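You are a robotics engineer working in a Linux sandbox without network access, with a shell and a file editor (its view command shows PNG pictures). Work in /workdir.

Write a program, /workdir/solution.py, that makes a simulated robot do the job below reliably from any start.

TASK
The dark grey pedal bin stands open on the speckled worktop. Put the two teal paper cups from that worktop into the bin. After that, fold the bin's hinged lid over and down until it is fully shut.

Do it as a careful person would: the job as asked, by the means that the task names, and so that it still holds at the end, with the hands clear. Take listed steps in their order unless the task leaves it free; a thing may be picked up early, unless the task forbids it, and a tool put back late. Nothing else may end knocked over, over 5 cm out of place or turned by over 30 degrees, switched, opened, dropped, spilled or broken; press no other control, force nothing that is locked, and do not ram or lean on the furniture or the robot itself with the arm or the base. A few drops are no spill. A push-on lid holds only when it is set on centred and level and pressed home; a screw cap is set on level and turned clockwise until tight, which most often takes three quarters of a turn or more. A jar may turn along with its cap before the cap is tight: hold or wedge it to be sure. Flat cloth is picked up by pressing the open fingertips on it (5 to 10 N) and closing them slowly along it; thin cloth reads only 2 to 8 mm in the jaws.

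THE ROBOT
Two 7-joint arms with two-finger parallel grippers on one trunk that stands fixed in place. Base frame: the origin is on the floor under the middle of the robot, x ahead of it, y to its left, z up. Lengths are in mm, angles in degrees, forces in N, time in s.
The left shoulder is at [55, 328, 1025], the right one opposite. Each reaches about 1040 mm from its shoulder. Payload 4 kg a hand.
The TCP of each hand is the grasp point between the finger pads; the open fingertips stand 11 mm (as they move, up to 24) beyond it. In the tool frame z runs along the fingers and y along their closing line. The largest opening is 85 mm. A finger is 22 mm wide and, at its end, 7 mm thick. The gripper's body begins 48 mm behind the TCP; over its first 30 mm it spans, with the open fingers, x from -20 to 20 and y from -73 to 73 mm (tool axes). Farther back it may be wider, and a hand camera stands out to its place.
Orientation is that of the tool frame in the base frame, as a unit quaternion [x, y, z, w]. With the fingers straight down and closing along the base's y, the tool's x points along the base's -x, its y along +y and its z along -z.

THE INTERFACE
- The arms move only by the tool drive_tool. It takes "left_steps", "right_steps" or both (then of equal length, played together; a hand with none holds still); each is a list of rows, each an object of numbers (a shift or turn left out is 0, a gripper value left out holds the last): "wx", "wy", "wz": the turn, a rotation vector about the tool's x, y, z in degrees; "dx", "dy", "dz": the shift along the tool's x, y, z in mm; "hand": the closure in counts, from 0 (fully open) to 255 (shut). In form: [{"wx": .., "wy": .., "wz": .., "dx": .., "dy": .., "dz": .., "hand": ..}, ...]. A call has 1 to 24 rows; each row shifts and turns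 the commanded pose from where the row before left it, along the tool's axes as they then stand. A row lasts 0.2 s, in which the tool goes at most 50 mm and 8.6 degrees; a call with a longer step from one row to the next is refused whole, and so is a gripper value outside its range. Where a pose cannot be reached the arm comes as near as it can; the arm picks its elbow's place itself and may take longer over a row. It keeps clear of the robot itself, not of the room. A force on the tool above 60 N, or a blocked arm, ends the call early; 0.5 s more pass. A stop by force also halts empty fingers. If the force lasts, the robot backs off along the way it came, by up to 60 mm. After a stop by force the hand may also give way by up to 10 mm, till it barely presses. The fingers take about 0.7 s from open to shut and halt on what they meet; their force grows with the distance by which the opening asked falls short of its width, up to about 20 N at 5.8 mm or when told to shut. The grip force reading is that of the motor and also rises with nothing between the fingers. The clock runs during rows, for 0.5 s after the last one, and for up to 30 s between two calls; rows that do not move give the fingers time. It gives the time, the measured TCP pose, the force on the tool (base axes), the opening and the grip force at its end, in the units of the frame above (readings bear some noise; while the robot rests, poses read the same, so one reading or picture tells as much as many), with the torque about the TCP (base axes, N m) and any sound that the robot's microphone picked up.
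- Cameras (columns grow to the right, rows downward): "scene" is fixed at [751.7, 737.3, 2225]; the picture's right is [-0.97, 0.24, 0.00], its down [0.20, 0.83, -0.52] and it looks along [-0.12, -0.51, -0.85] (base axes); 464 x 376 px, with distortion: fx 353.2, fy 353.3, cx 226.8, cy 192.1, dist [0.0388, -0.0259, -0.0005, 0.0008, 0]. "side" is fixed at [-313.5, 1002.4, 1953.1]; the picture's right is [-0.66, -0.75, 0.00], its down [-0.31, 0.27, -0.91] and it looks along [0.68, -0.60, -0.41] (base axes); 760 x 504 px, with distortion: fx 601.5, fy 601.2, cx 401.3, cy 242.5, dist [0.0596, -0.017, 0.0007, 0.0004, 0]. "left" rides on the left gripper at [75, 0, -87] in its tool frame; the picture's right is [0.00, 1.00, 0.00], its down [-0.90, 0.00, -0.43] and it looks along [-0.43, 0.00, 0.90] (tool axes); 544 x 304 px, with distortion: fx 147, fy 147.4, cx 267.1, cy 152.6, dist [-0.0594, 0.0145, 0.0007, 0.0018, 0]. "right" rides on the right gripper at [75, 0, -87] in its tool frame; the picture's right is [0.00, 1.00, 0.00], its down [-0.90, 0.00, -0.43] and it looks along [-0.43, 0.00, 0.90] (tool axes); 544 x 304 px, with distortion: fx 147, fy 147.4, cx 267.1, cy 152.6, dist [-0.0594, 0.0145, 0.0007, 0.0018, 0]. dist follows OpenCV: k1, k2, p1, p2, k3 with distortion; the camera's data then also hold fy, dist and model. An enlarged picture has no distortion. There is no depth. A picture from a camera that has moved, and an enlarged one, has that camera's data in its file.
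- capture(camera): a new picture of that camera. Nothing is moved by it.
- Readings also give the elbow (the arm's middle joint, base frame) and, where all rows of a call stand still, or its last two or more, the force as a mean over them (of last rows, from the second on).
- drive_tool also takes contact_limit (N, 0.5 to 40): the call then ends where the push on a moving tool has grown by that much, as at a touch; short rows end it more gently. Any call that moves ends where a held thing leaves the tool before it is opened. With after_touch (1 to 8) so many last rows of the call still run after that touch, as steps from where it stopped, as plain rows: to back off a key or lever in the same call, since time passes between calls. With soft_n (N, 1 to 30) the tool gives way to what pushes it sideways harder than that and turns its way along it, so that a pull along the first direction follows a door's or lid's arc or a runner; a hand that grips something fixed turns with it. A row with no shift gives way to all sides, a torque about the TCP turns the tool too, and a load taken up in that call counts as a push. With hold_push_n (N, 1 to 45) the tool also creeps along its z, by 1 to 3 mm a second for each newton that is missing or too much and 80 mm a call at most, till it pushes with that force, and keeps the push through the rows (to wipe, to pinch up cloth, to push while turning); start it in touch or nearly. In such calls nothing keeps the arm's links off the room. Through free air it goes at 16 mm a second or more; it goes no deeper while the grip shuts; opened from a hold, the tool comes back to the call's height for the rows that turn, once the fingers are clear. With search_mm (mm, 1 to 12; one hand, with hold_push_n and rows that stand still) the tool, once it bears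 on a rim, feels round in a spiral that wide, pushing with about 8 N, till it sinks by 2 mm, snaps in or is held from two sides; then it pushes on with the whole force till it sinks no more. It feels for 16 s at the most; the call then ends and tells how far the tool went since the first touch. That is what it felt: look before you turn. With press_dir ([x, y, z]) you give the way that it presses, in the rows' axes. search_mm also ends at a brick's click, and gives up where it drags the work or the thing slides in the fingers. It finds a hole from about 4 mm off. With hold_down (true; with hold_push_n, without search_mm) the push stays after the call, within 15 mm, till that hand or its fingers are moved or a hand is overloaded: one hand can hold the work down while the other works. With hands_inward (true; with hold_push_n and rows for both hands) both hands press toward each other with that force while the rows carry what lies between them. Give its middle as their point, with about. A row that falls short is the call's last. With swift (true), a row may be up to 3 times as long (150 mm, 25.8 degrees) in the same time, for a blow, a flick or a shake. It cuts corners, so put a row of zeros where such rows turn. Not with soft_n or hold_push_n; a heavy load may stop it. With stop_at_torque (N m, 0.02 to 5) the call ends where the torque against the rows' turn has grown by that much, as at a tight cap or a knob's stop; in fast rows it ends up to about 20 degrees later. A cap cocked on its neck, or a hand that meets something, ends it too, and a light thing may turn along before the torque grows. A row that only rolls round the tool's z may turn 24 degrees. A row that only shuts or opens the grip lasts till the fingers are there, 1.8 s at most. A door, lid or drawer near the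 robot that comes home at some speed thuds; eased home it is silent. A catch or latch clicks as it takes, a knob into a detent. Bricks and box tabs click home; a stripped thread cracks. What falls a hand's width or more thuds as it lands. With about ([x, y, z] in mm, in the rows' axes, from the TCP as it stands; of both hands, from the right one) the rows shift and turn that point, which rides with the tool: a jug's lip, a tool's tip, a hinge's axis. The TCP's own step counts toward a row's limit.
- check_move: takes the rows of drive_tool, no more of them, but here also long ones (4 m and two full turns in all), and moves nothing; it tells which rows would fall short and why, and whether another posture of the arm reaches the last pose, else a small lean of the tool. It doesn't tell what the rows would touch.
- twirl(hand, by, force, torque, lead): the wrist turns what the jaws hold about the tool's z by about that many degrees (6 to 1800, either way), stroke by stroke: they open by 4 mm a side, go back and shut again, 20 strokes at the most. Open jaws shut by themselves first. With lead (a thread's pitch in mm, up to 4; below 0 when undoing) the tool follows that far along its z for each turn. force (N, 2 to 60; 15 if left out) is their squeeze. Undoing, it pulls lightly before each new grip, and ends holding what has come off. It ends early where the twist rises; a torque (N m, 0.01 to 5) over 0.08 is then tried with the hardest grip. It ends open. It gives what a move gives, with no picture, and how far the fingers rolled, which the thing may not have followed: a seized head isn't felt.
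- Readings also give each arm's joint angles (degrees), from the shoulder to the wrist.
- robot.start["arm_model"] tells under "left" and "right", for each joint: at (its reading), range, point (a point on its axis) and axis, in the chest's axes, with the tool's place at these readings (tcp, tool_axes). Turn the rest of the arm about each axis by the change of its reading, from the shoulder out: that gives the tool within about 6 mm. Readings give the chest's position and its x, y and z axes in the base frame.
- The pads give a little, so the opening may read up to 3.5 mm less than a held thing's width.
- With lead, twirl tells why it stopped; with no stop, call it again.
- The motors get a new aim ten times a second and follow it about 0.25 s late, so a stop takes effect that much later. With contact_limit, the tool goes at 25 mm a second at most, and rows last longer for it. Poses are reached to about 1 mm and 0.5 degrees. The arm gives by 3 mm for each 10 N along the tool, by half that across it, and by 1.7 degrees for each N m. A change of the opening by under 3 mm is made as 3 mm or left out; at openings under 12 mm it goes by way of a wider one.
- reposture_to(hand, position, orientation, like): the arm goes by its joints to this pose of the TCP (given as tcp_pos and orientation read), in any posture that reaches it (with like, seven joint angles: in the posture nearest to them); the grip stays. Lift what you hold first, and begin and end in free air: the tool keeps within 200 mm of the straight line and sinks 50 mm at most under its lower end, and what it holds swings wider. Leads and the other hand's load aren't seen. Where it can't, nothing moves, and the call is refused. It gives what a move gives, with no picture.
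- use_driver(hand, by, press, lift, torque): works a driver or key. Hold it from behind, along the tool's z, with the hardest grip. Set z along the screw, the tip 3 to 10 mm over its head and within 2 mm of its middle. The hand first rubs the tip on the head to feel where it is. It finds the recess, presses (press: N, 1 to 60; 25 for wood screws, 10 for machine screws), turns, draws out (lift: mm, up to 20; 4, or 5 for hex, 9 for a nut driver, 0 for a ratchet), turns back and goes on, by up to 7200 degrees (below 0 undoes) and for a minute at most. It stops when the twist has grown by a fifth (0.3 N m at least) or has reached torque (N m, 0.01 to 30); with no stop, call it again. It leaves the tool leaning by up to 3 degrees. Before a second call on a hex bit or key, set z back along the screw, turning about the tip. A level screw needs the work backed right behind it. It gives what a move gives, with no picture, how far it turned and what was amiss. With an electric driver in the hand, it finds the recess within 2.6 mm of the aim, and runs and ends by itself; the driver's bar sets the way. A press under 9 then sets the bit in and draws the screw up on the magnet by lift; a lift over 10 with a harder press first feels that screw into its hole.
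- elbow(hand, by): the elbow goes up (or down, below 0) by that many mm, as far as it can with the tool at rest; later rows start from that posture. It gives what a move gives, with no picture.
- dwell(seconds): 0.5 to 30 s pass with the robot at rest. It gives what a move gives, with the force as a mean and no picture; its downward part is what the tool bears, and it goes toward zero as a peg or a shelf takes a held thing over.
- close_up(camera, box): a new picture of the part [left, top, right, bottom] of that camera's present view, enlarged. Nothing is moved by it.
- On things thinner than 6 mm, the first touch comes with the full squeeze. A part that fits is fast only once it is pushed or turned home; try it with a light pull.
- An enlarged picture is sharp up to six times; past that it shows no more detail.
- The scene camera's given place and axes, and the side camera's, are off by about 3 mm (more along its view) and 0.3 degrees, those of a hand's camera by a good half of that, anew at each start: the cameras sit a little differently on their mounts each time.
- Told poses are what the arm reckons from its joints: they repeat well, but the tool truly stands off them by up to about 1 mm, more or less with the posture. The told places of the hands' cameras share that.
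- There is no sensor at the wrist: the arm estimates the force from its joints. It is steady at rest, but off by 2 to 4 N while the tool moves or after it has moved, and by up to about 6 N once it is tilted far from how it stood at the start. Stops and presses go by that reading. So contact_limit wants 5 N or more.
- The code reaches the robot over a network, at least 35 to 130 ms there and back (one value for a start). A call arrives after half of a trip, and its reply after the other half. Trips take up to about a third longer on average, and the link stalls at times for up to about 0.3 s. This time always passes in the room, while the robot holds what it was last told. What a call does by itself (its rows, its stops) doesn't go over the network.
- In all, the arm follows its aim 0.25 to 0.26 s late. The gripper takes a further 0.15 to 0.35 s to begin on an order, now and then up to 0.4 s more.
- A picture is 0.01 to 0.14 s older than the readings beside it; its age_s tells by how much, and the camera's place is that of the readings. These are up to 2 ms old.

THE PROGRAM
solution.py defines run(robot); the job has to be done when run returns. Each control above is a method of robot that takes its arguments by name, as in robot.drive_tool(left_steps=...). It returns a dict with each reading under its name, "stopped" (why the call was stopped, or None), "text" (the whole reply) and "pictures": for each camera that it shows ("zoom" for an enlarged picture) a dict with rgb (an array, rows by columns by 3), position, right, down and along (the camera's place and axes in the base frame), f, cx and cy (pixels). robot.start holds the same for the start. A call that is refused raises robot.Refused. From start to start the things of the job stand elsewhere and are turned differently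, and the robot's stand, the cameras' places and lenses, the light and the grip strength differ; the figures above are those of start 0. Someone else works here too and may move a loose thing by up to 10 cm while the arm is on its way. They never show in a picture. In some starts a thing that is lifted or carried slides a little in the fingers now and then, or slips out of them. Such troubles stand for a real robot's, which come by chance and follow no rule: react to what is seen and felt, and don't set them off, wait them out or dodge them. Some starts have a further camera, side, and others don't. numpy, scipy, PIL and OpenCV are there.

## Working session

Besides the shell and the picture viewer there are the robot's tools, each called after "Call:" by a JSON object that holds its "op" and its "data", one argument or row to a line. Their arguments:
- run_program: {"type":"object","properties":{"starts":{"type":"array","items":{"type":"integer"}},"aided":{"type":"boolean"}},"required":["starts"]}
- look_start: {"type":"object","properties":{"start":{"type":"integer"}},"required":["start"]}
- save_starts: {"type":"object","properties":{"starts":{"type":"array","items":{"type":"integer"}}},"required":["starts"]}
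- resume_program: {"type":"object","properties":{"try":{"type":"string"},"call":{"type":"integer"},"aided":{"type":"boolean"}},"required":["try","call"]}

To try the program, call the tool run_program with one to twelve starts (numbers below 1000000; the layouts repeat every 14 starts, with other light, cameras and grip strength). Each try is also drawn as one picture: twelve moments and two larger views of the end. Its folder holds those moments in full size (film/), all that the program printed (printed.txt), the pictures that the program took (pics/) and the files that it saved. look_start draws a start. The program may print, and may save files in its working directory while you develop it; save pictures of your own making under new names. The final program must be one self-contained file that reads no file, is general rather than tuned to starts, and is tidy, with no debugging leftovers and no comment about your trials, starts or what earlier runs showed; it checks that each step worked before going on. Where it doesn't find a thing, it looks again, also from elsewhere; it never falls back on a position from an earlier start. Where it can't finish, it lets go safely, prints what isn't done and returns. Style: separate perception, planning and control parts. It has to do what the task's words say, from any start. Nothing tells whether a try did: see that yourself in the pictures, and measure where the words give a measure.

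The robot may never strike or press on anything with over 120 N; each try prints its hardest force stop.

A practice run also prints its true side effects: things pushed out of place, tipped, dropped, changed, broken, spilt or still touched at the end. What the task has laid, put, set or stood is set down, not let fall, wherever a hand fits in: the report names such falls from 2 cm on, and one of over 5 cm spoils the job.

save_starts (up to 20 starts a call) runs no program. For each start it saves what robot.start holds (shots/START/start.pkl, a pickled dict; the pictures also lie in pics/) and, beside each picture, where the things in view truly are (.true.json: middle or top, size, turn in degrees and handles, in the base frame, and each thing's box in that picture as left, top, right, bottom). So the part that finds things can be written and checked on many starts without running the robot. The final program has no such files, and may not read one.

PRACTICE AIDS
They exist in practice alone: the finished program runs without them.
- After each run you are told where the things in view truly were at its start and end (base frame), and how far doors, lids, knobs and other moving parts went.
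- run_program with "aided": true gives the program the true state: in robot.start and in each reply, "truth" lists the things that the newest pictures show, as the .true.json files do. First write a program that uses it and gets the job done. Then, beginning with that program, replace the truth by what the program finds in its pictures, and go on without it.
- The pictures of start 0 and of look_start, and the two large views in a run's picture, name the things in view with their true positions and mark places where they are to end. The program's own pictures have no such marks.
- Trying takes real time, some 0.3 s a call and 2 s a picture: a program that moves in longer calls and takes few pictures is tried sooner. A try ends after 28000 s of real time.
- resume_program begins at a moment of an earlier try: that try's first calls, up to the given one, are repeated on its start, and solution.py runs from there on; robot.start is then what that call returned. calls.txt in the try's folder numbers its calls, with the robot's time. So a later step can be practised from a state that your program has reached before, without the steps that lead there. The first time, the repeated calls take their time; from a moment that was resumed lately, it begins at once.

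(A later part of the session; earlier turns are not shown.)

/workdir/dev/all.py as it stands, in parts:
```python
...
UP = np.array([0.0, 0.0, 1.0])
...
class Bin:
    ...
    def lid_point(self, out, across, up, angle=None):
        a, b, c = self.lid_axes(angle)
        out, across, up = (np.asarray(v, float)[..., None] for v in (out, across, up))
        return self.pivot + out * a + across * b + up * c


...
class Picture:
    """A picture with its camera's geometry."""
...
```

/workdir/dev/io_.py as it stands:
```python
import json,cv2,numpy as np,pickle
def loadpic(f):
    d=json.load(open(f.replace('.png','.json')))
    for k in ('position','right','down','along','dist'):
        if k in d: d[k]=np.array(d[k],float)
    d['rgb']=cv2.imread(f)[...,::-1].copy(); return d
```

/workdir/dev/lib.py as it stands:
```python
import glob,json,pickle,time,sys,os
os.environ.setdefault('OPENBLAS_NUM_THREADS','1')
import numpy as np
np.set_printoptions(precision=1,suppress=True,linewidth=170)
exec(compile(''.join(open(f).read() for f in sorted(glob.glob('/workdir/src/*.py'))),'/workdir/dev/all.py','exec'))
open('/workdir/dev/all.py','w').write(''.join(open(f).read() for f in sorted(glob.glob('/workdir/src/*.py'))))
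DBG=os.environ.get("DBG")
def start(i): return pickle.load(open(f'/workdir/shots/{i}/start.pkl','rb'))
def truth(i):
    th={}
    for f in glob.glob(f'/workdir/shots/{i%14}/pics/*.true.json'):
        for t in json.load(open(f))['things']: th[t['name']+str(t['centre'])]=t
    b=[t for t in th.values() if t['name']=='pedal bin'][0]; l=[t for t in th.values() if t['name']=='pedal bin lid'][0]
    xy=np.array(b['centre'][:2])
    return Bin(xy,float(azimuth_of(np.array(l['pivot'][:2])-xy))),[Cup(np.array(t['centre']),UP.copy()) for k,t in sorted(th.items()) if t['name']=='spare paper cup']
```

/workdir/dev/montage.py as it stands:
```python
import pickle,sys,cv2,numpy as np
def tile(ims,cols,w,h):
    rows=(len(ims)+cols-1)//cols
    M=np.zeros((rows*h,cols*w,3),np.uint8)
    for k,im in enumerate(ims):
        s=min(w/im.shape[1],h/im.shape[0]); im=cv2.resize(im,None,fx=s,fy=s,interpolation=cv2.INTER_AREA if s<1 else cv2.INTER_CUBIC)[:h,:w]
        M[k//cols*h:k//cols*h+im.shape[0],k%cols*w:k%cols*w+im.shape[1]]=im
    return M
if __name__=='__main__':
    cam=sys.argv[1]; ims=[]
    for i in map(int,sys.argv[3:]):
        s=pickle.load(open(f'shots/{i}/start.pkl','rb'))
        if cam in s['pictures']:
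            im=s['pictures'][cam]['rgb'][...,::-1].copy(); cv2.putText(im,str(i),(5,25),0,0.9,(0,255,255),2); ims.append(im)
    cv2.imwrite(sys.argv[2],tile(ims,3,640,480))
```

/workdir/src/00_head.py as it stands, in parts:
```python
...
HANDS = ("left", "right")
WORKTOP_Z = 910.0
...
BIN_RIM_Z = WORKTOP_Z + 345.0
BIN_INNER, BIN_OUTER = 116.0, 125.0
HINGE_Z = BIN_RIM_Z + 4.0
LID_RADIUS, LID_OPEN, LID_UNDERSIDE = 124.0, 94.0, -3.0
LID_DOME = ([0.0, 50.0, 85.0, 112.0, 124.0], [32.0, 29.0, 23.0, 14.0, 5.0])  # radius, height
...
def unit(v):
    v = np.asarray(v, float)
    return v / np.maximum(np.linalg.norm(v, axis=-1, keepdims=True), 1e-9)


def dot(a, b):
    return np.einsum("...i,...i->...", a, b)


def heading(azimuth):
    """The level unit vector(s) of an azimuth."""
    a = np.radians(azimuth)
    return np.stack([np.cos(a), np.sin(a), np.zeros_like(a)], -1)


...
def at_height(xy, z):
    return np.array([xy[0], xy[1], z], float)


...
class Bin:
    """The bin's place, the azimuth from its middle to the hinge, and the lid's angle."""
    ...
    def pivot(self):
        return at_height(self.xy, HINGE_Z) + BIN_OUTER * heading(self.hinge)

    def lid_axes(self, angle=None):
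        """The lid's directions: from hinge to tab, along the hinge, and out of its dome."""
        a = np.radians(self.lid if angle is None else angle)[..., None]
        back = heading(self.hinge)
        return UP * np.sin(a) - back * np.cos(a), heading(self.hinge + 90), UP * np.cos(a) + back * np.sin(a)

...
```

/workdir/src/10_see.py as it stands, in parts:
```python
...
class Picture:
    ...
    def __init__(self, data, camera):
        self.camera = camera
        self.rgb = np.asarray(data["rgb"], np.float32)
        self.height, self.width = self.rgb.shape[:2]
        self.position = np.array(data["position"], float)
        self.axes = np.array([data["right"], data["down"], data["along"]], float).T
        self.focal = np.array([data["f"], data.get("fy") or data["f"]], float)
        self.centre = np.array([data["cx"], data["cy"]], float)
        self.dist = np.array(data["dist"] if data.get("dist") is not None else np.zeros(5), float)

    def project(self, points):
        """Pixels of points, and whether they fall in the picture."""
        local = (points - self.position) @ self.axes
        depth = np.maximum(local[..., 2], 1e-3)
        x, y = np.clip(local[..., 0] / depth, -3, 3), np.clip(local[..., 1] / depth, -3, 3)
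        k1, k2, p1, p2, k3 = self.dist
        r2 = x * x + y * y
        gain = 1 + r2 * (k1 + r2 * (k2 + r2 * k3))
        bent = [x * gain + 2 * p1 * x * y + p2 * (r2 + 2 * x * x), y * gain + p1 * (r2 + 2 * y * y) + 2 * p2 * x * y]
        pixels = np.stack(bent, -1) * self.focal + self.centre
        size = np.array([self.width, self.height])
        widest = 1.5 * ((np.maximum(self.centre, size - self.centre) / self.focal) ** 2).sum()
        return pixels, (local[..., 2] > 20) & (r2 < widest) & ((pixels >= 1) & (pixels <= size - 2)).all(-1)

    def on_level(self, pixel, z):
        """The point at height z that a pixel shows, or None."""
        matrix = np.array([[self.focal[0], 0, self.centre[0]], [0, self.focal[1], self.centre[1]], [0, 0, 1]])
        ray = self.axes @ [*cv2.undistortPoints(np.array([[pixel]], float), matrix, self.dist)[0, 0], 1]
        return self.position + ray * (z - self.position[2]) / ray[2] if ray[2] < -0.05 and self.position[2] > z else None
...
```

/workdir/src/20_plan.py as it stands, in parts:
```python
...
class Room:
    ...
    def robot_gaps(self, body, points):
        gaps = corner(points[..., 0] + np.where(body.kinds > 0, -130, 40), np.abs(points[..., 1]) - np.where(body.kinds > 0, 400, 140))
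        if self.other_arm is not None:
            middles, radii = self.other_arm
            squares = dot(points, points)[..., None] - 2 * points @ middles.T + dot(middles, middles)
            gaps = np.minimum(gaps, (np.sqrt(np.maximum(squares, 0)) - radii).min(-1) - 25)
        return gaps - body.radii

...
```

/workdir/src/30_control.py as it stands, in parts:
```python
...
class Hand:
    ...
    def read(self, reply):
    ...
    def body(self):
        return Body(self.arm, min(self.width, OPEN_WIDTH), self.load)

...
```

View /workdir/dev/m.png

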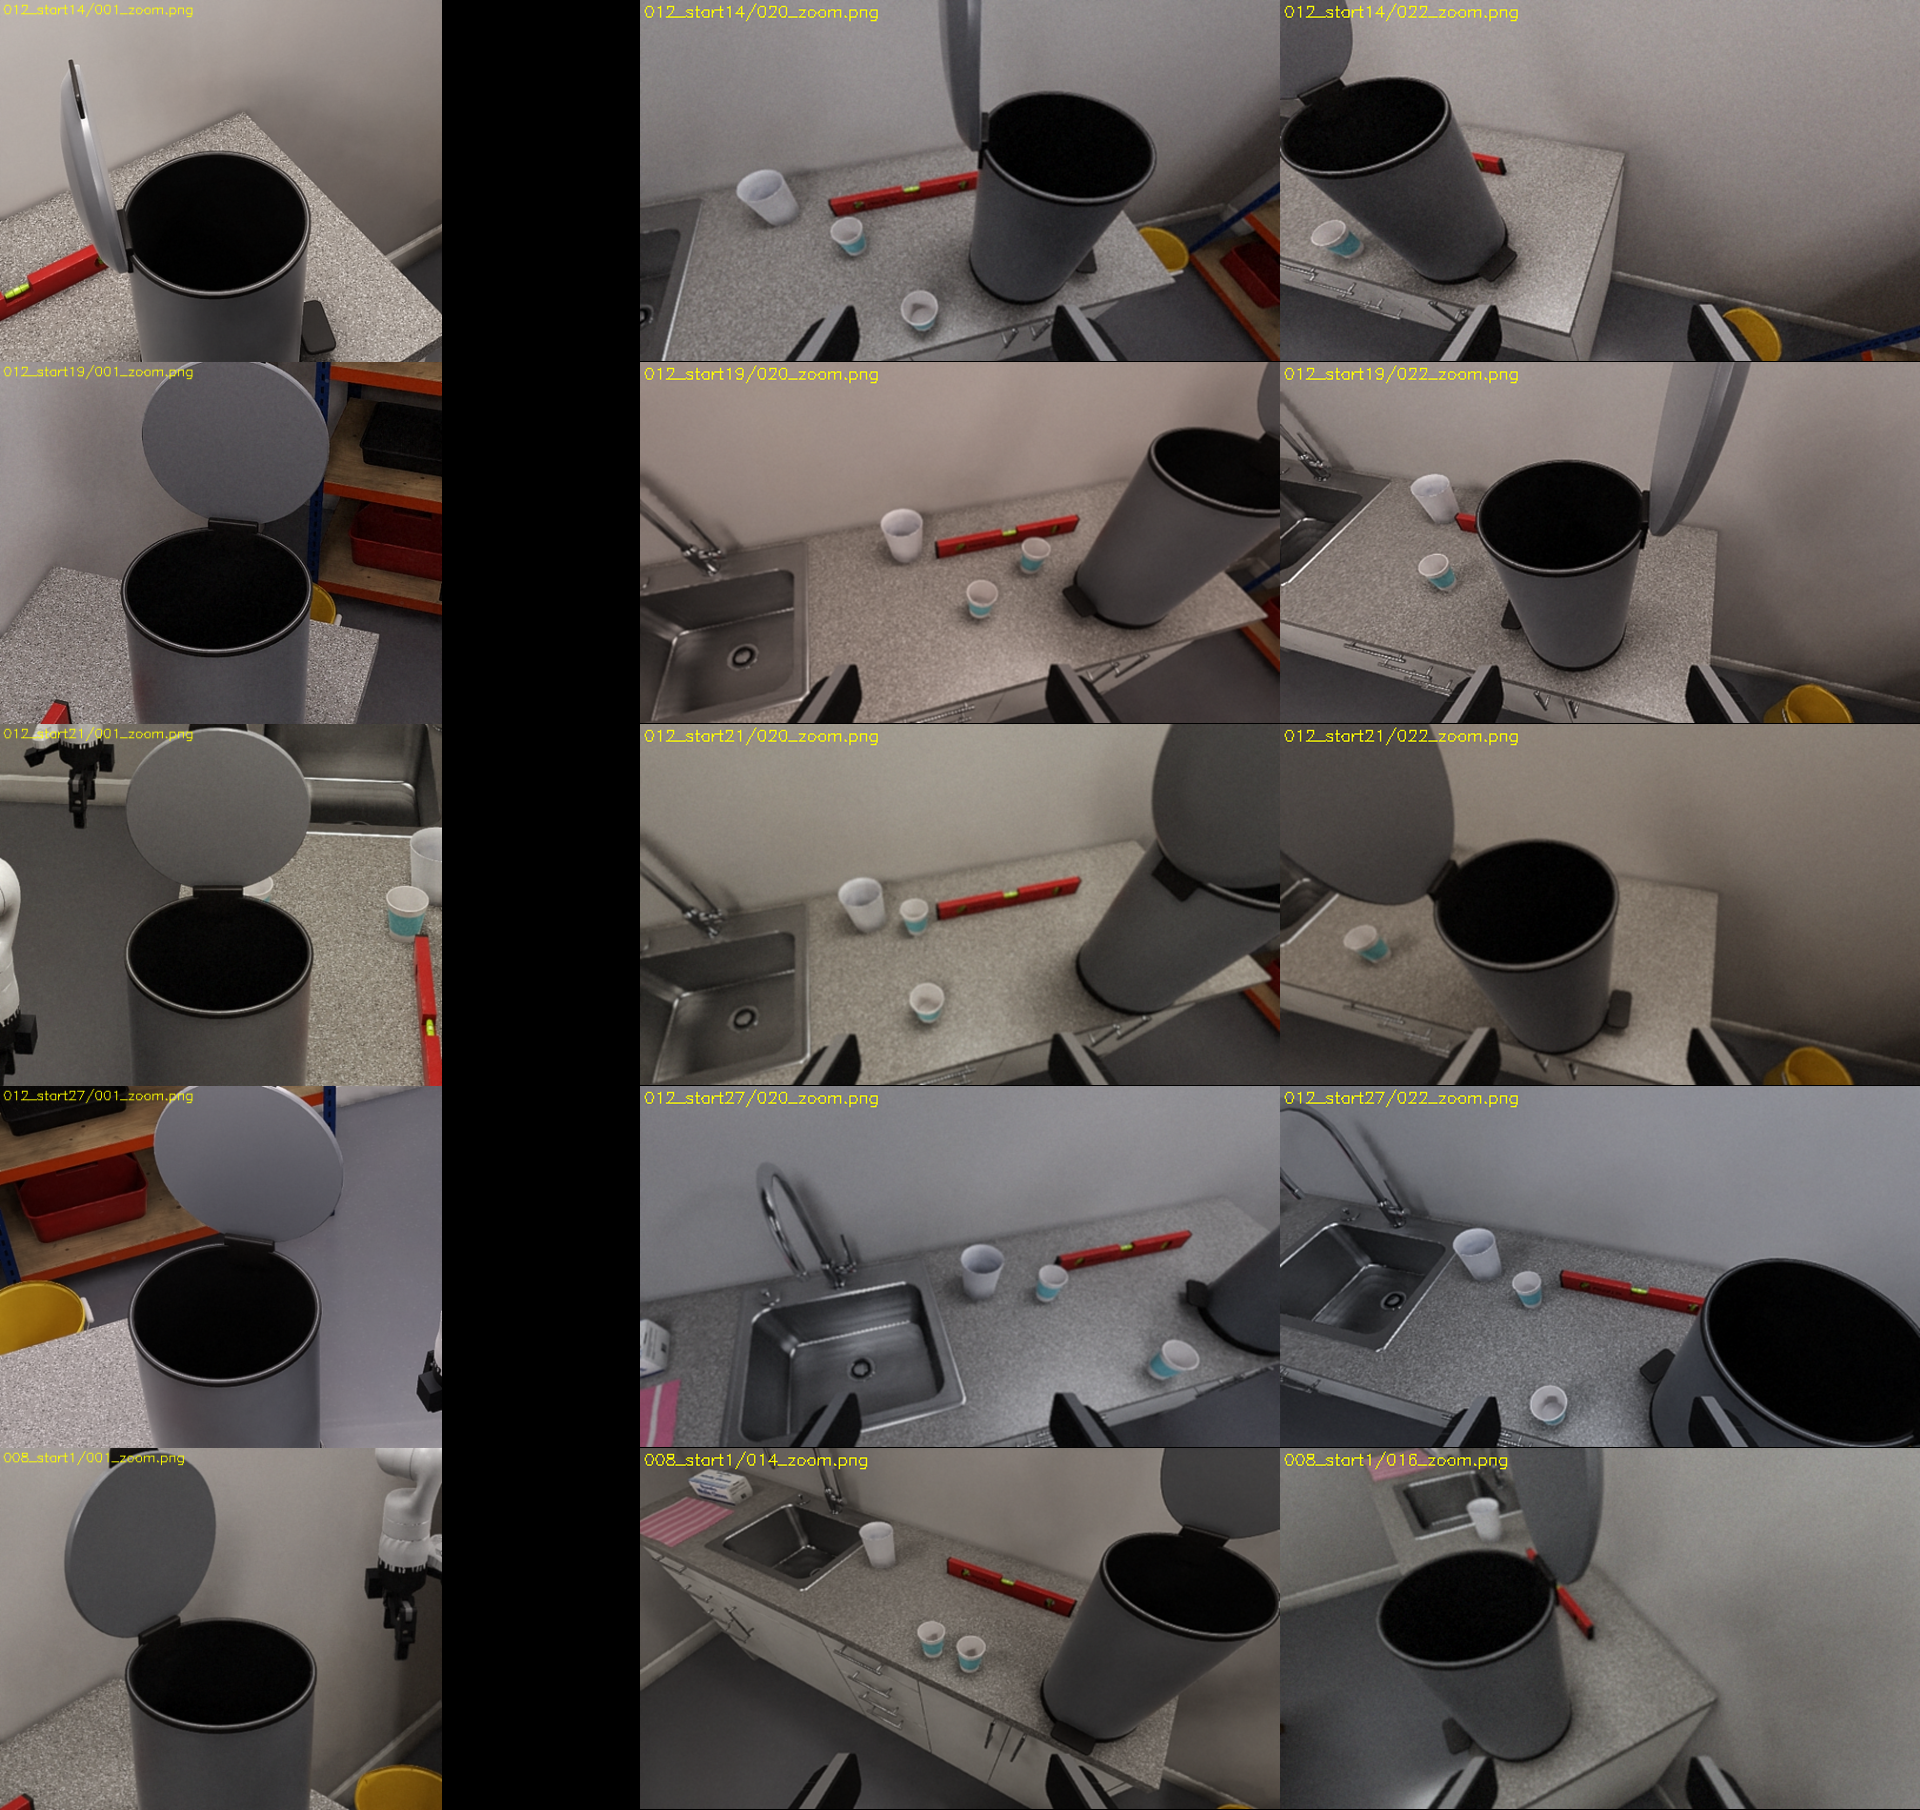

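```bash
cd /workdir/dev && cat >> lib.py <<'E'
import cv2
from io_ import loadpic
from montage import tile
SURV=[f'/workdir/runs/012_start{i}' for i in (14,16,17,19,20,21,22,23,24,25,26,27)]+['/workdir/runs/008_start1','/workdir/runs/008_start4']
def num(d): return int(d.split('start')[-1])
def pics(d,pat='*',first=0): return [Picture(loadpic(f),f.split('_')[-1][:-4]) for f in sorted(glob.glob(f'{d}/pics/{pat}.png')) if int(os.path.basename(f)[:3])>=first]
def bgr(p): return np.clip(p.rgb[...,::-1],0,255).astype(np.uint8).copy()
def show(ims,cols,w,h): cv2.imwrite('/workdir/dev/m.png',tile(ims,cols,w,h))
E
cat > t_s.py <<'E'
from lib import *
o=[]
for d in SURV[:12:2]+SURV[12:]:
    for p in pics(d,'*zoom',2):
        g=np.log(p.rgb.mean(-1)+10)
        hp=cv2.GaussianBlur(g,(0,0),0.7)-cv2.GaussianBlur(g,(0,0),2.0)
        e=cv2.medianBlur(np.clip(cv2.blur(np.abs(hp),(3,3))*6000,0,255).astype(np.uint8),9)
        o.append(cv2.cvtColor(e,cv2.COLOR_GRAY2BGR))
show(o,4,480,270)
E
python3 t_s.py
```

```text
(no output)
```

View /workdir/dev/m.png

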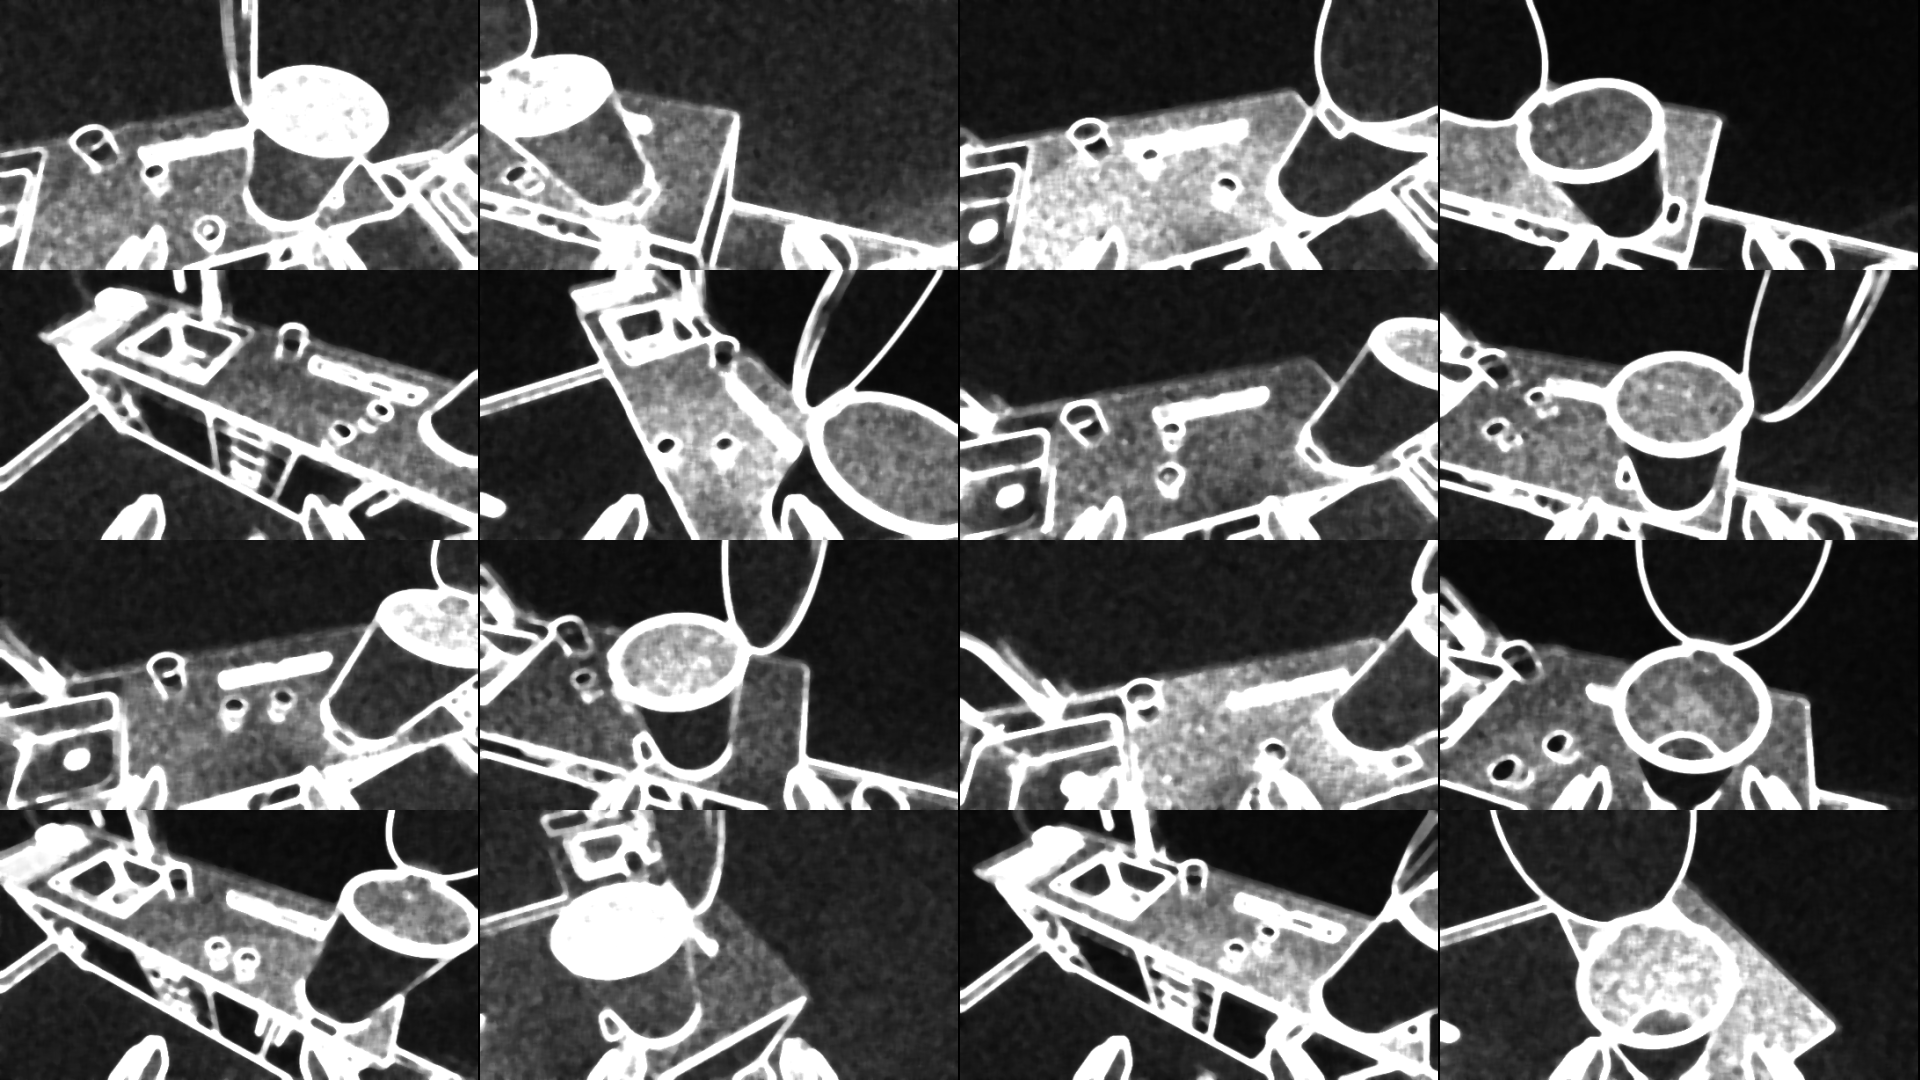

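```bash
cd /workdir && python3 - <<'E'
s=open('src/10_see.py').read()
s=s.replace('''if data.get("dist") is not None else np.zeros(5), float)
''','''if data.get("dist") is not None else np.zeros(5), float)
        grey = self.rgb.mean(-1)
        self.planes = {("grey", 0): grey / np.percentile(grey, 80)}

    def plane(self, name, blur=0.0):
        """A measure of each pixel, blurred over so many pixels."""
        blur = round(2 ** (round(2 * np.log2(blur)) / 2), 2) if blur > 0.3 else 0
        if (name, 0) not in self.planes:
            self.planes[name, 0] = getattr(self, name)().astype(np.float32)
        if (name, blur) not in self.planes:
            self.planes[name, blur] = cv2.GaussianBlur(self.planes[name, 0], (0, 0), blur)
        return self.planes[name, blur]

    def sample(self, name, pixels, blur=0.0):
        return ndimage.map_coordinates(self.plane(name, blur), [pixels[..., 1], pixels[..., 0]], order=1, mode="nearest")

    def scale(self, point):
        """Pixels to a millimetre at a point."""
        return self.focal[0] / max((point - self.position) @ self.axes[:, 2], 60)
''')
s+='''
    def outline(self, rings):
        """Pixels, outward normals and presence in the picture along the outline of stacked rings."""
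        pixels, inside = self.project(rings)
        first = pixels[..., 0, :, :]
        normals = unit((np.roll(first, -1, -2) - np.roll(first, 1, -2))[..., ::-1] * [1, -1])
        normals *= np.sign(dot(normals, first - first.mean(-2, keepdims=True)))[..., None]
        outermost = np.argmax(dot(pixels, normals[..., None, :, :]), -2)[..., None, :, None]
        return np.take_along_axis(pixels, outermost, -3)[..., 0, :, :], normals, inside[..., 0, :]

    def step(self, name, pixels, normals, reach):
        """A measure just inside and just outside an outline."""
        return (self.sample(name, pixels + side * reach * normals, 0.6 * reach) for side in (-1, 1))


def climb(score, start, steps, rounds):
    """The best parameters near a start by pattern search; score takes them in rows."""
    best, steps = np.array(start, float), np.array(steps, float)
    moves = np.array(sorted(itertools.product((-1, 0, 1), repeat=len(best)), key=np.count_nonzero))[:60]
    for _ in range(8 * rounds):
        values = score(best + moves * steps)
        pick = np.argmax(values)
        best += moves[pick] * steps
        if pick == 0:
            steps, rounds = steps / 2, rounds - 1
            if not rounds:
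                break
    return best, values[pick]


def peaks(values, places, spacing, count):
    """The places of the highest values, no two of them nearer than a spacing."""
    values, found = np.array(values, float), []
    while len(found) < count and values.max() > -np.inf:
        found.append(places[np.argmax(values)])
        values[np.linalg.norm(places - found[-1], axis=-1) < spacing] = -np.inf
    return found


def level_grid(xs, ys, z):
    return np.stack([*np.meshgrid(xs, ys, indexing="ij"), np.full((len(xs), len(ys)), z)], -1)


AROUND = heading(np.arange(0, 360, 7.5))


def behind_lid(points, eye, bin_):
    """Whether the lid hides points from an eye."""
    out, across, up = (v[..., None, :] for v in bin_.lid_axes())
    middle = bin_.pivot[..., None, :] + LID_RADIUS * out
    near, far = dot(eye - middle, up), dot(points - middle, up)
    crossing = eye + (points - eye) * (near / np.where(near * far < 0, near - far, 1))[..., None]
    return (near * far < 0) & (np.linalg.norm(crossing - middle, axis=-1) < LID_RADIUS + 4)


def bin_evidence(picture, bin_, reach):
    """How well a picture shows a bin's mouth, foot and lid, each from 0 to 1. The bin may be a stack."""
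    reach = max(reach * picture.scale(bin_.mouth.reshape(-1, 3)[0]), 0.9)
    mouth = bin_.mouth[..., None, :] + (BIN_INNER + 1) * AROUND
    pixels, normals, seen = picture.outline(mouth[..., None, :, :])
    inner, outer = picture.step("grey", pixels, normals, reach)
    seen &= ~behind_lid(mouth, picture.position, bin_) & (AROUND @ heading(bin_.hinge)[..., None] < 0.94)[..., 0]
    dark = np.exp(-(inner / 0.3) ** 2)
    parts = [seen * dark * np.tanh((outer - inner) / 0.3)]

    foot = at_height(bin_.xy, WORKTOP_Z)[..., None, :] + BIN_OUTER * AROUND
    pixels, normals, seen = picture.outline(foot[..., None, :, :])
    inner, outer = picture.step("grey", pixels, normals, reach)
    seen &= (dot(unit(picture.position - foot), AROUND) > 0.08) & ~behind_lid(foot, picture.position, bin_)
    parts.append(seen * np.tanh((outer - inner) / 0.6))

    out, across, up = (v[..., None, None, :] for v in bin_.lid_axes())
    radii, heights = np.array([[LID_RADIUS, *LID_DOME[0][:0:-1]], [LID_UNDERSIDE, *LID_DOME[1][:0:-1]]])[..., None, None]
    rings = bin_.pivot[..., None, None, :] + LID_RADIUS * out + heights * up + radii * (AROUND[:, :1] * out + AROUND[:, 1:2] * across)
    pixels, normals, seen = picture.outline(rings)
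    inner, outer = picture.step("grey", pixels, normals, reach)
    parts.append(seen * (AROUND[:, 0] > -0.9) * np.tanh(np.abs(outer - inner) / (0.15 * (outer + inner) + 0.03)))
    return np.stack([part.mean(-1) for part in parts], -1)


def bin_score(pictures, rows, lid, reach):
    """The fit to the pictures of bins given as rows of x, y and the hinge's azimuth; hand cameras count most."""
    bins = Bin(rows[:, :2], rows[:, 2], lid)
    weights = [(1.0 if picture.camera in HANDS else 0.15 if reach < 4 else 0.6) for picture in pictures]
    return sum(w * bin_evidence(picture, bins, reach) @ [1.0, 0.5, 0.4] for w, picture in zip(weights, pictures))


def refine_bin(pictures, bin_):
    """The bin near a guess that fits the pictures best, and its score."""
    row = [*bin_.xy, bin_.hinge]
    for reach, steps, rounds in ((8, (6, 6, 3), 2), (4, (3, 3, 1.5), 2), (2, (1.2, 1.2, 0.6), 3)):
        row, score = climb(lambda rows: bin_score(pictures, rows, bin_.lid, reach), row, steps, rounds)
    return Bin(row[:2], row[2], bin_.lid), score


def find_bin(pictures):
    """The open bin, found by its black mouth, or None."""
    places = level_grid(np.arange(380, 1150, 12), np.arange(-950, 950, 12), BIN_RIM_Z).reshape(-1, 3)
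    votes = 0
    for picture in pictures:
        (near, seen), (far, _) = (picture.project(places[:, None] + radius * AROUND[::2]) for radius in (102, 140))
        inner, outer = picture.sample("grey", near, 0.7), picture.sample("grey", far, 0.7)
        votes = votes + (seen * np.exp(-(inner / 0.12) ** 2) * np.clip((outer - inner) / 0.2, 0, 1)).mean(-1)
    fits = []
    for place in peaks(votes, places[:, :2], 60, 3):
        rows = np.array([[*place, hinge] for hinge in range(-180, 180, 4)])
        hinges = peaks(bin_score(pictures, rows, LID_OPEN, 8), rows[:, 2:], 15, 2)
        fits += [refine_bin(pictures, Bin(place, hinge[0])) for hinge in hinges]
    best = max(fits, key=lambda fit: fit[1])[0]
    return best if max(bin_evidence(picture, best, 4)[0] for picture in pictures) > 0.2 else None
'''
open('src/10_see.py','w').write(s)
s=open('src/00_head.py').read()
s=s.replace("    return np.array([xy[0], xy[1], z], float)","    xy = np.asarray(xy, float)[..., :2]\n    return np.concatenate([xy, np.full_like(xy[..., :1], z)], -1)")
open('src/00_head.py','w').write(s)
s=open('src/20_plan.py').read()
s=s.replace("np.where(body.kinds > 0, -130, 40)","np.where(body.kinds > 0, -90, 40)")
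open('src/20_plan.py','w').write(s)
E
cd dev; cat > t_bin.py <<'E'
from lib import *
for d in SURV:
    P=[p for p in pics(d,'*',2) if p.camera!='zoom']; b,_=truth(num(d))
    t=time.time(); f=find_bin(P); t=time.time()-t
    out=f'{num(d)} {f.xy-b.xy} {(f.hinge-b.hinge+180)%360-180:.1f} {t:.1f}s'
    for p in P:
        g,_=refine_bin([p],b); v=unit(b.mouth[:2]-p.position[:2]); e=g.xy-b.xy
        out+=f' | {p.camera} {e@v:.1f} {v[0]*e[1]-v[1]*e[0]:.1f} {g.hinge-b.hinge:.1f} {(100*bin_evidence(p,f,4)).astype(int)}'
    print(out)
E
python3 t_bin.py
```

```text
14 [3.1 1.6] 0.8 1.8s | left 6.7 0.8 -5.8 [51 14 35] | right 4.2 -0.4 0.0 [63 15 23] | scene -3.2 4.7 6.6 [58  6 14]
16 [ 2.6 -0.2] 0.3 1.6s | left 0.7 4.0 1.1 [25 18 31] | right 1.4 -1.6 0.1 [74  8 34] | scene 0.5 6.8 -0.5 [26  5 35]
17 [1.2 3.5] 1.1 1.5s | left 3.5 -0.5 0.3 [12 22 38] | right 4.1 2.4 0.6 [78 13 33] | scene 2.1 1.4 -0.5 [50 15 55]
19 [4.  0.6] 0.6 1.6s | left 3.8 6.1 0.6 [50 12 19] | right 3.6 0.1 0.8 [66 15 20] | scene 4.9 5.6 -0.9 [41  9 62]
20 [1.7 1.3] 0.2 1.5s | left 15.6 6.4 -1.3 [ 1 22 11] | right 0.3 1.9 0.3 [78 15 39] | scene 1.8 1.7 -0.2 [72  0 67]
21 [2.8 2.8] 1.5 1.9s | left 3.6 3.3 1.8 [16 16 31] | right 4.3 2.3 1.1 [53 12 34] | scene -6.4 2.9 0.5 [25  5 46]
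22 [ 3.  -1.2] -0.3 1.6s | left 5.8 2.6 0.5 [57 14 14] | right 2.4 -0.3 -1.1 [71 11 23] | scene 13.2 5.3 0.5 [22 10 51]
23 [1.8 2.4] 1.1 1.8s | left 5.6 0.4 -0.5 [49 12 24] | right 6.6 2.4 0.8 [45 15 22] | scene 2.0 -4.4 0.6 [59  3 46]
24 [ 3.6 -2.4] -0.4 1.8s | left 5.3 2.2 0.5 [70 15 20] | right 1.5 -2.4 -0.5 [54 10 36] | scene 2.8 4.8 0.3 [57 15 56]
25 [2.8 2.8] 1.0 1.5s | left 15.3 -3.9 0.5 [ 5 15 24] | right 4.6 0.5 0.8 [69 14 33] | scene 2.8 -0.6 -0.1 [51 13 35]
26 [ 5.2 -9.7] 2.7 1.6s | left 11.2 2.3 1.6 [67 19 20] | right 2.4 -0.3 -0.3 [24  0 37] | scene -1.3 4.7 -0.5 [20  0 28]
27 [-2.9 -0.9] -0.8 1.6s | left 4.4 0.1 0.0 [36 15  0] | right -2.1 -2.2 -1.0 [75 11 19] | scene 6.7 7.4 -0.5 [18  3 29]
1 [ 1.8 -1.5] 0.1 1.2s | left 3.0 0.2 0.1 [63 13 30] | right 2.4 -1.0 0.3 [48 10 27] | scene 7.9 5.9 0.8 [37  9 53]
4 [ 1.  -0.6] -0.1 1.4s | left -0.7 1.8 -0.1 [51 23 34] | right 0.6 -0.9 -0.1 [74  5 37] | scene -0.2 6.6 0.5 [34 14 46]
```

```bash
cd /workdir/dev && cat > t_s.py <<'E'
from lib import *
o=[]
def draw(im,p,pts,c,k,off):
    for u in (p.project(pts)[0]+0.5-off)*k-0.5: cv2.circle(im,tuple(np.round(u).astype(int)),1,c,-1)
for d,i in ((SURV[10],1),(SURV[0],0),(SURV[2],1),(SURV[4],1),(SURV[13],1),(SURV[9],0)):
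    p=pics(d,'*zoom',2)[i]; b,_=truth(num(d)); k=3
    c=p.project(b.mouth-UP*90)[0]; off=np.clip(c-[105,130],0,[544-210,307-260]).astype(int)
    im=cv2.resize((255*(bgr(p)[off[1]:off[1]+260,off[0]:off[0]+210]/255)**0.6).astype(np.uint8),None,fx=k,fy=k,interpolation=cv2.INTER_CUBIC)
    draw(im,p,b.mouth+117*AROUND,(0,0,255),k,off); draw(im,p,b.mouth+125*AROUND,(0,255,0),k,off); draw(im,p,at_height(b.xy,910)+125*AROUND,(255,0,0),k,off)
    draw(im,p,b.lid_point(124+124*AROUND[:,0],124*AROUND[:,1],-3),(0,255,255),k,off)
    o.append(im)
show(o,3,630,780)
E
python3 t_s.py
```

```text
(no output)
```

View /workdir/dev/m.png

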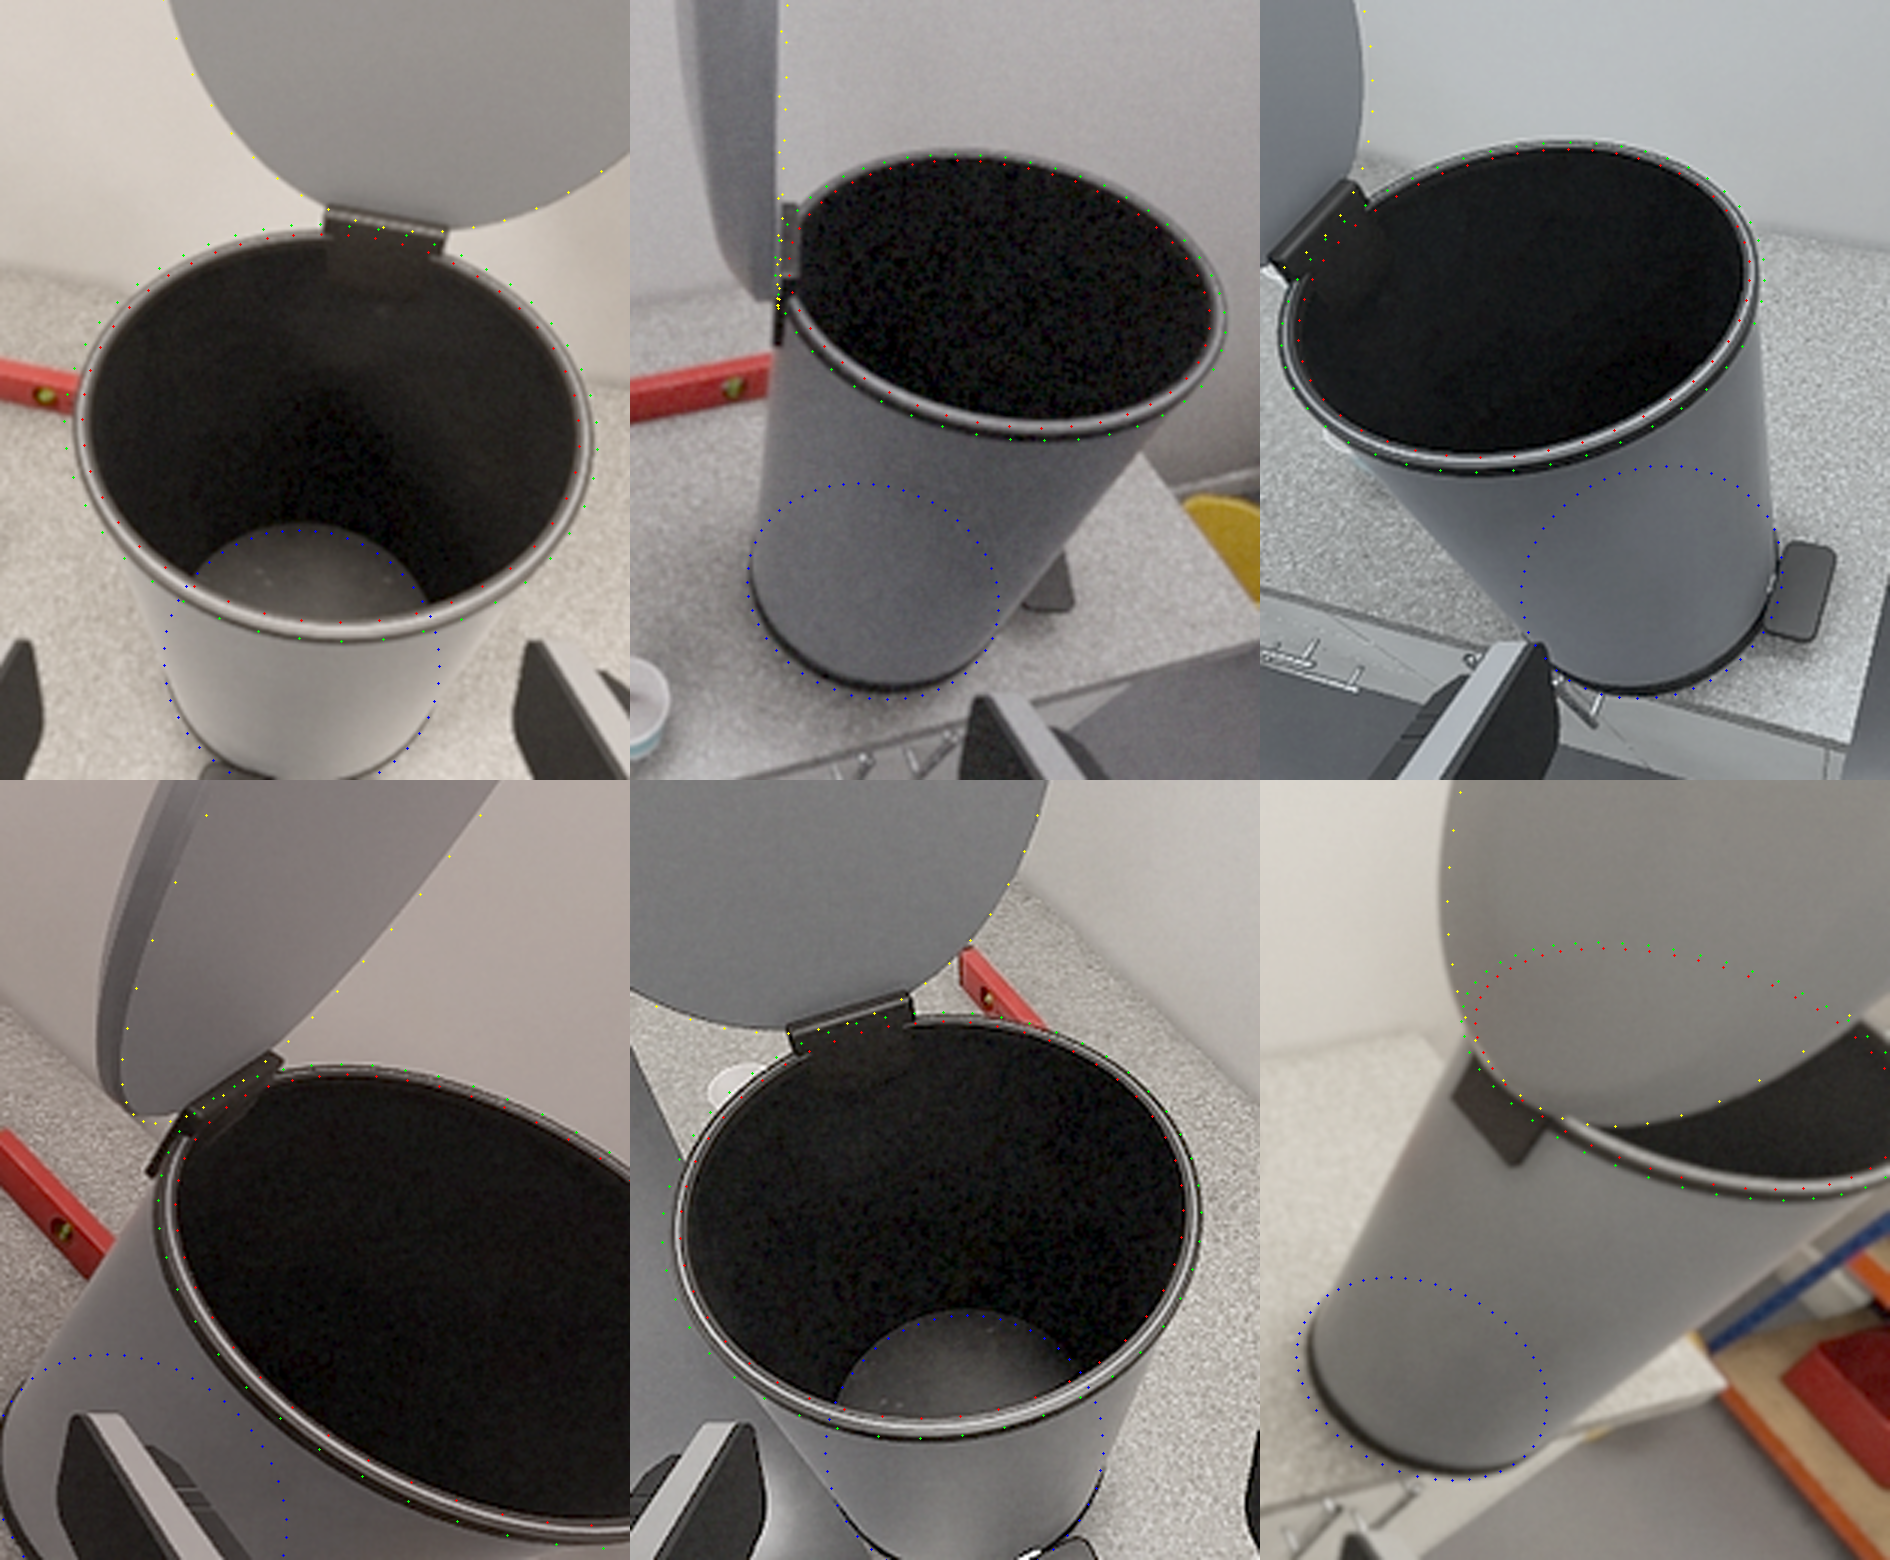

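```bash
cd /workdir/dev && cat > t_s.py <<'E'
from lib import *
D=[(p,truth(num(d))[0]) for d in SURV for p in pics(d,'*',2) if p.camera!='scene']
def ring(p,b,r,z,kind,reach=2):
    reach=max(reach*p.scale(b.mouth),0.9)
    P=at_height(b.xy,z)+r*AROUND
    px,n,seen=p.outline(P[None]); i,o=p.step('grey',px,n,reach); seen&=~behind_lid(P,p.position,b)
    if kind=='m': return (seen*(AROUND@heading(b.hinge)<.94)*np.exp(-(i/.3)**2)*np.tanh((o-i)/.3)).mean()
    return (seen*(dot(unit(p.position-P),AROUND)>.08)*np.tanh((o-i)/.6)).mean()
def lid(p,b,R,c,u):
    P=b.lid_point(c+R*AROUND[:,0],R*AROUND[:,1],u)
    px,n,seen=p.outline(P[None]); i,o=p.step('grey',px,n,1.0)
    return (seen*(AROUND[:,0]>-.9)*np.tanh(abs(o-i)/(.15*(o+i)+.03))).mean()
for z in (True,False):
    DD=[(p,b) for p,b in D if (p.camera=='zoom')==z]
    print(climb(lambda R:[np.mean([ring(p,b,*r,'m') for p,b in DD]) for r in R],[114,1255],[1,1],4))
    print(climb(lambda R:[np.mean([ring(p,b,*r,'f') for p,b in DD]) for r in R],[121,910],[1,1],4))
    DD=[(p,b) for p,b in DD if (p.position-b.pivot)@b.lid_axes()[2]<-80]
    print(climb(lambda R:[np.mean([lid(p,b,*r) for p,b in DD]) for r in R],[123,124,0],[1,1,1],3))
E
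python3 t_s.py
```

```text
(array([ 115.5, 1255.6]), np.float32(0.38380504))
(array([124.5, 913.6]), np.float32(0.11848029))
(array([123.2, 122. ,  -0.8]), np.float32(0.13739021))
(array([ 114.4, 1255.9]), np.float32(0.44811925))
(array([125.1, 914.6]), np.float32(0.13642731))
(array([123.8, 123. ,  -0.2]), np.float32(0.21783473))
```

```bash
cd /workdir && sed -i 's/^BIN_INNER, BIN_OUTER = 116.0, 125.0/BIN_INNER, BIN_OUTER = 115.0, 125.0/; s/LID_UNDERSIDE = 124.0, 94.0, -3.0/LID_UNDERSIDE = 123.5, 94.0, -1.0/' src/00_head.py && python3 - <<'E'
s=open('src/10_see.py').read()
s=s.replace("mouth = bin_.mouth[..., None, :] + (BIN_INNER + 1) * AROUND","mouth = bin_.mouth[..., None, :] + BIN_INNER * AROUND + UP")
s=s.replace("foot = at_height(bin_.xy, WORKTOP_Z)[","foot = at_height(bin_.xy, WORKTOP_Z + 4)[")
open('src/10_see.py','w').write(s)
E
cd dev; python3 t_bin.py | cut -c1-150; cat > t_s.py <<'E'
from lib import *
o=[]
def draw(im,p,pts,c,k,off):
    for u in (p.project(pts)[0]+0.5-off)*k-0.5: cv2.circle(im,tuple(np.round(u).astype(int)),1,c,-1)
for d,i in ((SURV[0],0),(SURV[0],1),(SURV[3],2),(SURV[7],1)):
    p=pics(d,'*zoom',0)[i]; b,_=truth(num(d)); k=3
    c=p.project(b.lid_point(124,0,0))[0]; off=np.clip(c-[75,130],0,[p.width-150,p.height-260]).astype(int)
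    im=cv2.resize((255*(bgr(p)[off[1]:off[1]+260,off[0]:off[0]+150]/255)**0.8).astype(np.uint8),None,fx=k,fy=k,interpolation=cv2.INTER_CUBIC)
    for r,h in zip(*LID_DOME): draw(im,p,b.lid_point(124+r*AROUND[:,0],r*AROUND[:,1],h),(0,0,255),k,off)
    draw(im,p,b.lid_point(124+124*AROUND[:,0],124*AROUND[:,1],-1),(0,255,255),k,off)
    o.append(im)
show(o,4,450,780)
E
python3 t_s.py
```

```text
14 [ 1.9 -0.8] 0.7 1.8s | left 4.5 0.2 -5.8 [68 14 31] | right 0.0 -1.1 0.3 [71 15 23] | scene -4.5 4.7 2.7 [46  4 17]
16 [ 0.5 -1.4] -0.1 1.7s | left -2.1 2.5 0.6 [24 16 25] | right -1.2 -1.8 -0.2 [77  9 33] | scene -1.1 7.0 -0.3 [33  6 36]
17 [-0.3  1.7] 0.5 1.6s | left 0.1 -1.7 0.3 [22 22 35] | right 1.5 2.2 0.2 [77 14 33] | scene 0.3 2.1 -0.2 [65 16 51]
19 [2.2 1.8] 1.2 1.8s | left -0.6 5.5 1.0 [57 12 19] | right 1.3 0.8 1.0 [73 15 19] | scene 2.2 5.3 -0.6 [44  9 59]
20 [-0.4  1.9] -0.6 1.8s | left 10.5 11.5 1.2 [ 2 22 11] | right -1.9 1.1 -0.4 [79 15 41] | scene -0.9 1.3 -0.3 [71  0 68]
21 [0.4 1.6] 0.4 2.0s | left 0.9 1.9 1.3 [19 17 33] | right 1.1 1.8 0.5 [65 13 35] | scene -8.8 3.1 0.5 [26  4 46]
22 [ 1.2 -0.3] 0.4 1.7s | left 1.8 2.5 0.6 [66 14 14] | right -0.1 -0.3 0.5 [76 11 24] | scene 9.3 5.4 -2.1 [24 12 51]
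23 [0.6 0.3] 0.8 1.7s | left 3.4 -0.5 0.3 [63 12 25] | right 2.2 2.8 0.6 [55 15 22] | scene -0.8 -4.4 -0.3 [59  3 47]
24 [ 1.2 -0.9] -0.4 1.9s | left 1.5 1.5 0.6 [75 14 18] | right -1.3 -1.3 -0.5 [63 10 34] | scene 0.3 5.2 -0.5 [53 13 59]
25 [1. 1.] 0.3 1.6s | left 12.5 -5.0 0.5 [ 7 19 29] | right 1.9 0.4 0.0 [75 15 33] | scene 1.2 -0.4 0.2 [67 15 36]
26 [ 2.5 -4.9] 1.4 1.8s | left 8.0 1.1 1.2 [62 21 22] | right -0.4 -0.8 0.0 [47  2 38] | scene -3.4 5.1 0.2 [28  0 28]
27 [-3.5  1.5] 0.1 2.1s | left -0.4 0.7 0.0 [38 16  0] | right -4.2 -2.4 0.5 [80 12 18] | scene 4.4 7.7 0.6 [14  2 28]
1 [-0.3  0.3] 0.1 1.6s | left -0.2 -0.3 0.1 [71 13 32] | right -0.0 0.4 0.9 [61 11 25] | scene 6.1 5.9 0.1 [36  9 51]
4 [-0.8 -0.6] -0.2 1.7s | left -4.5 0.8 0.8 [51 21 33] | right -1.7 -0.9 -0.1 [74  5 39] | scene -2.1 5.5 1.4 [39 10 46]
```

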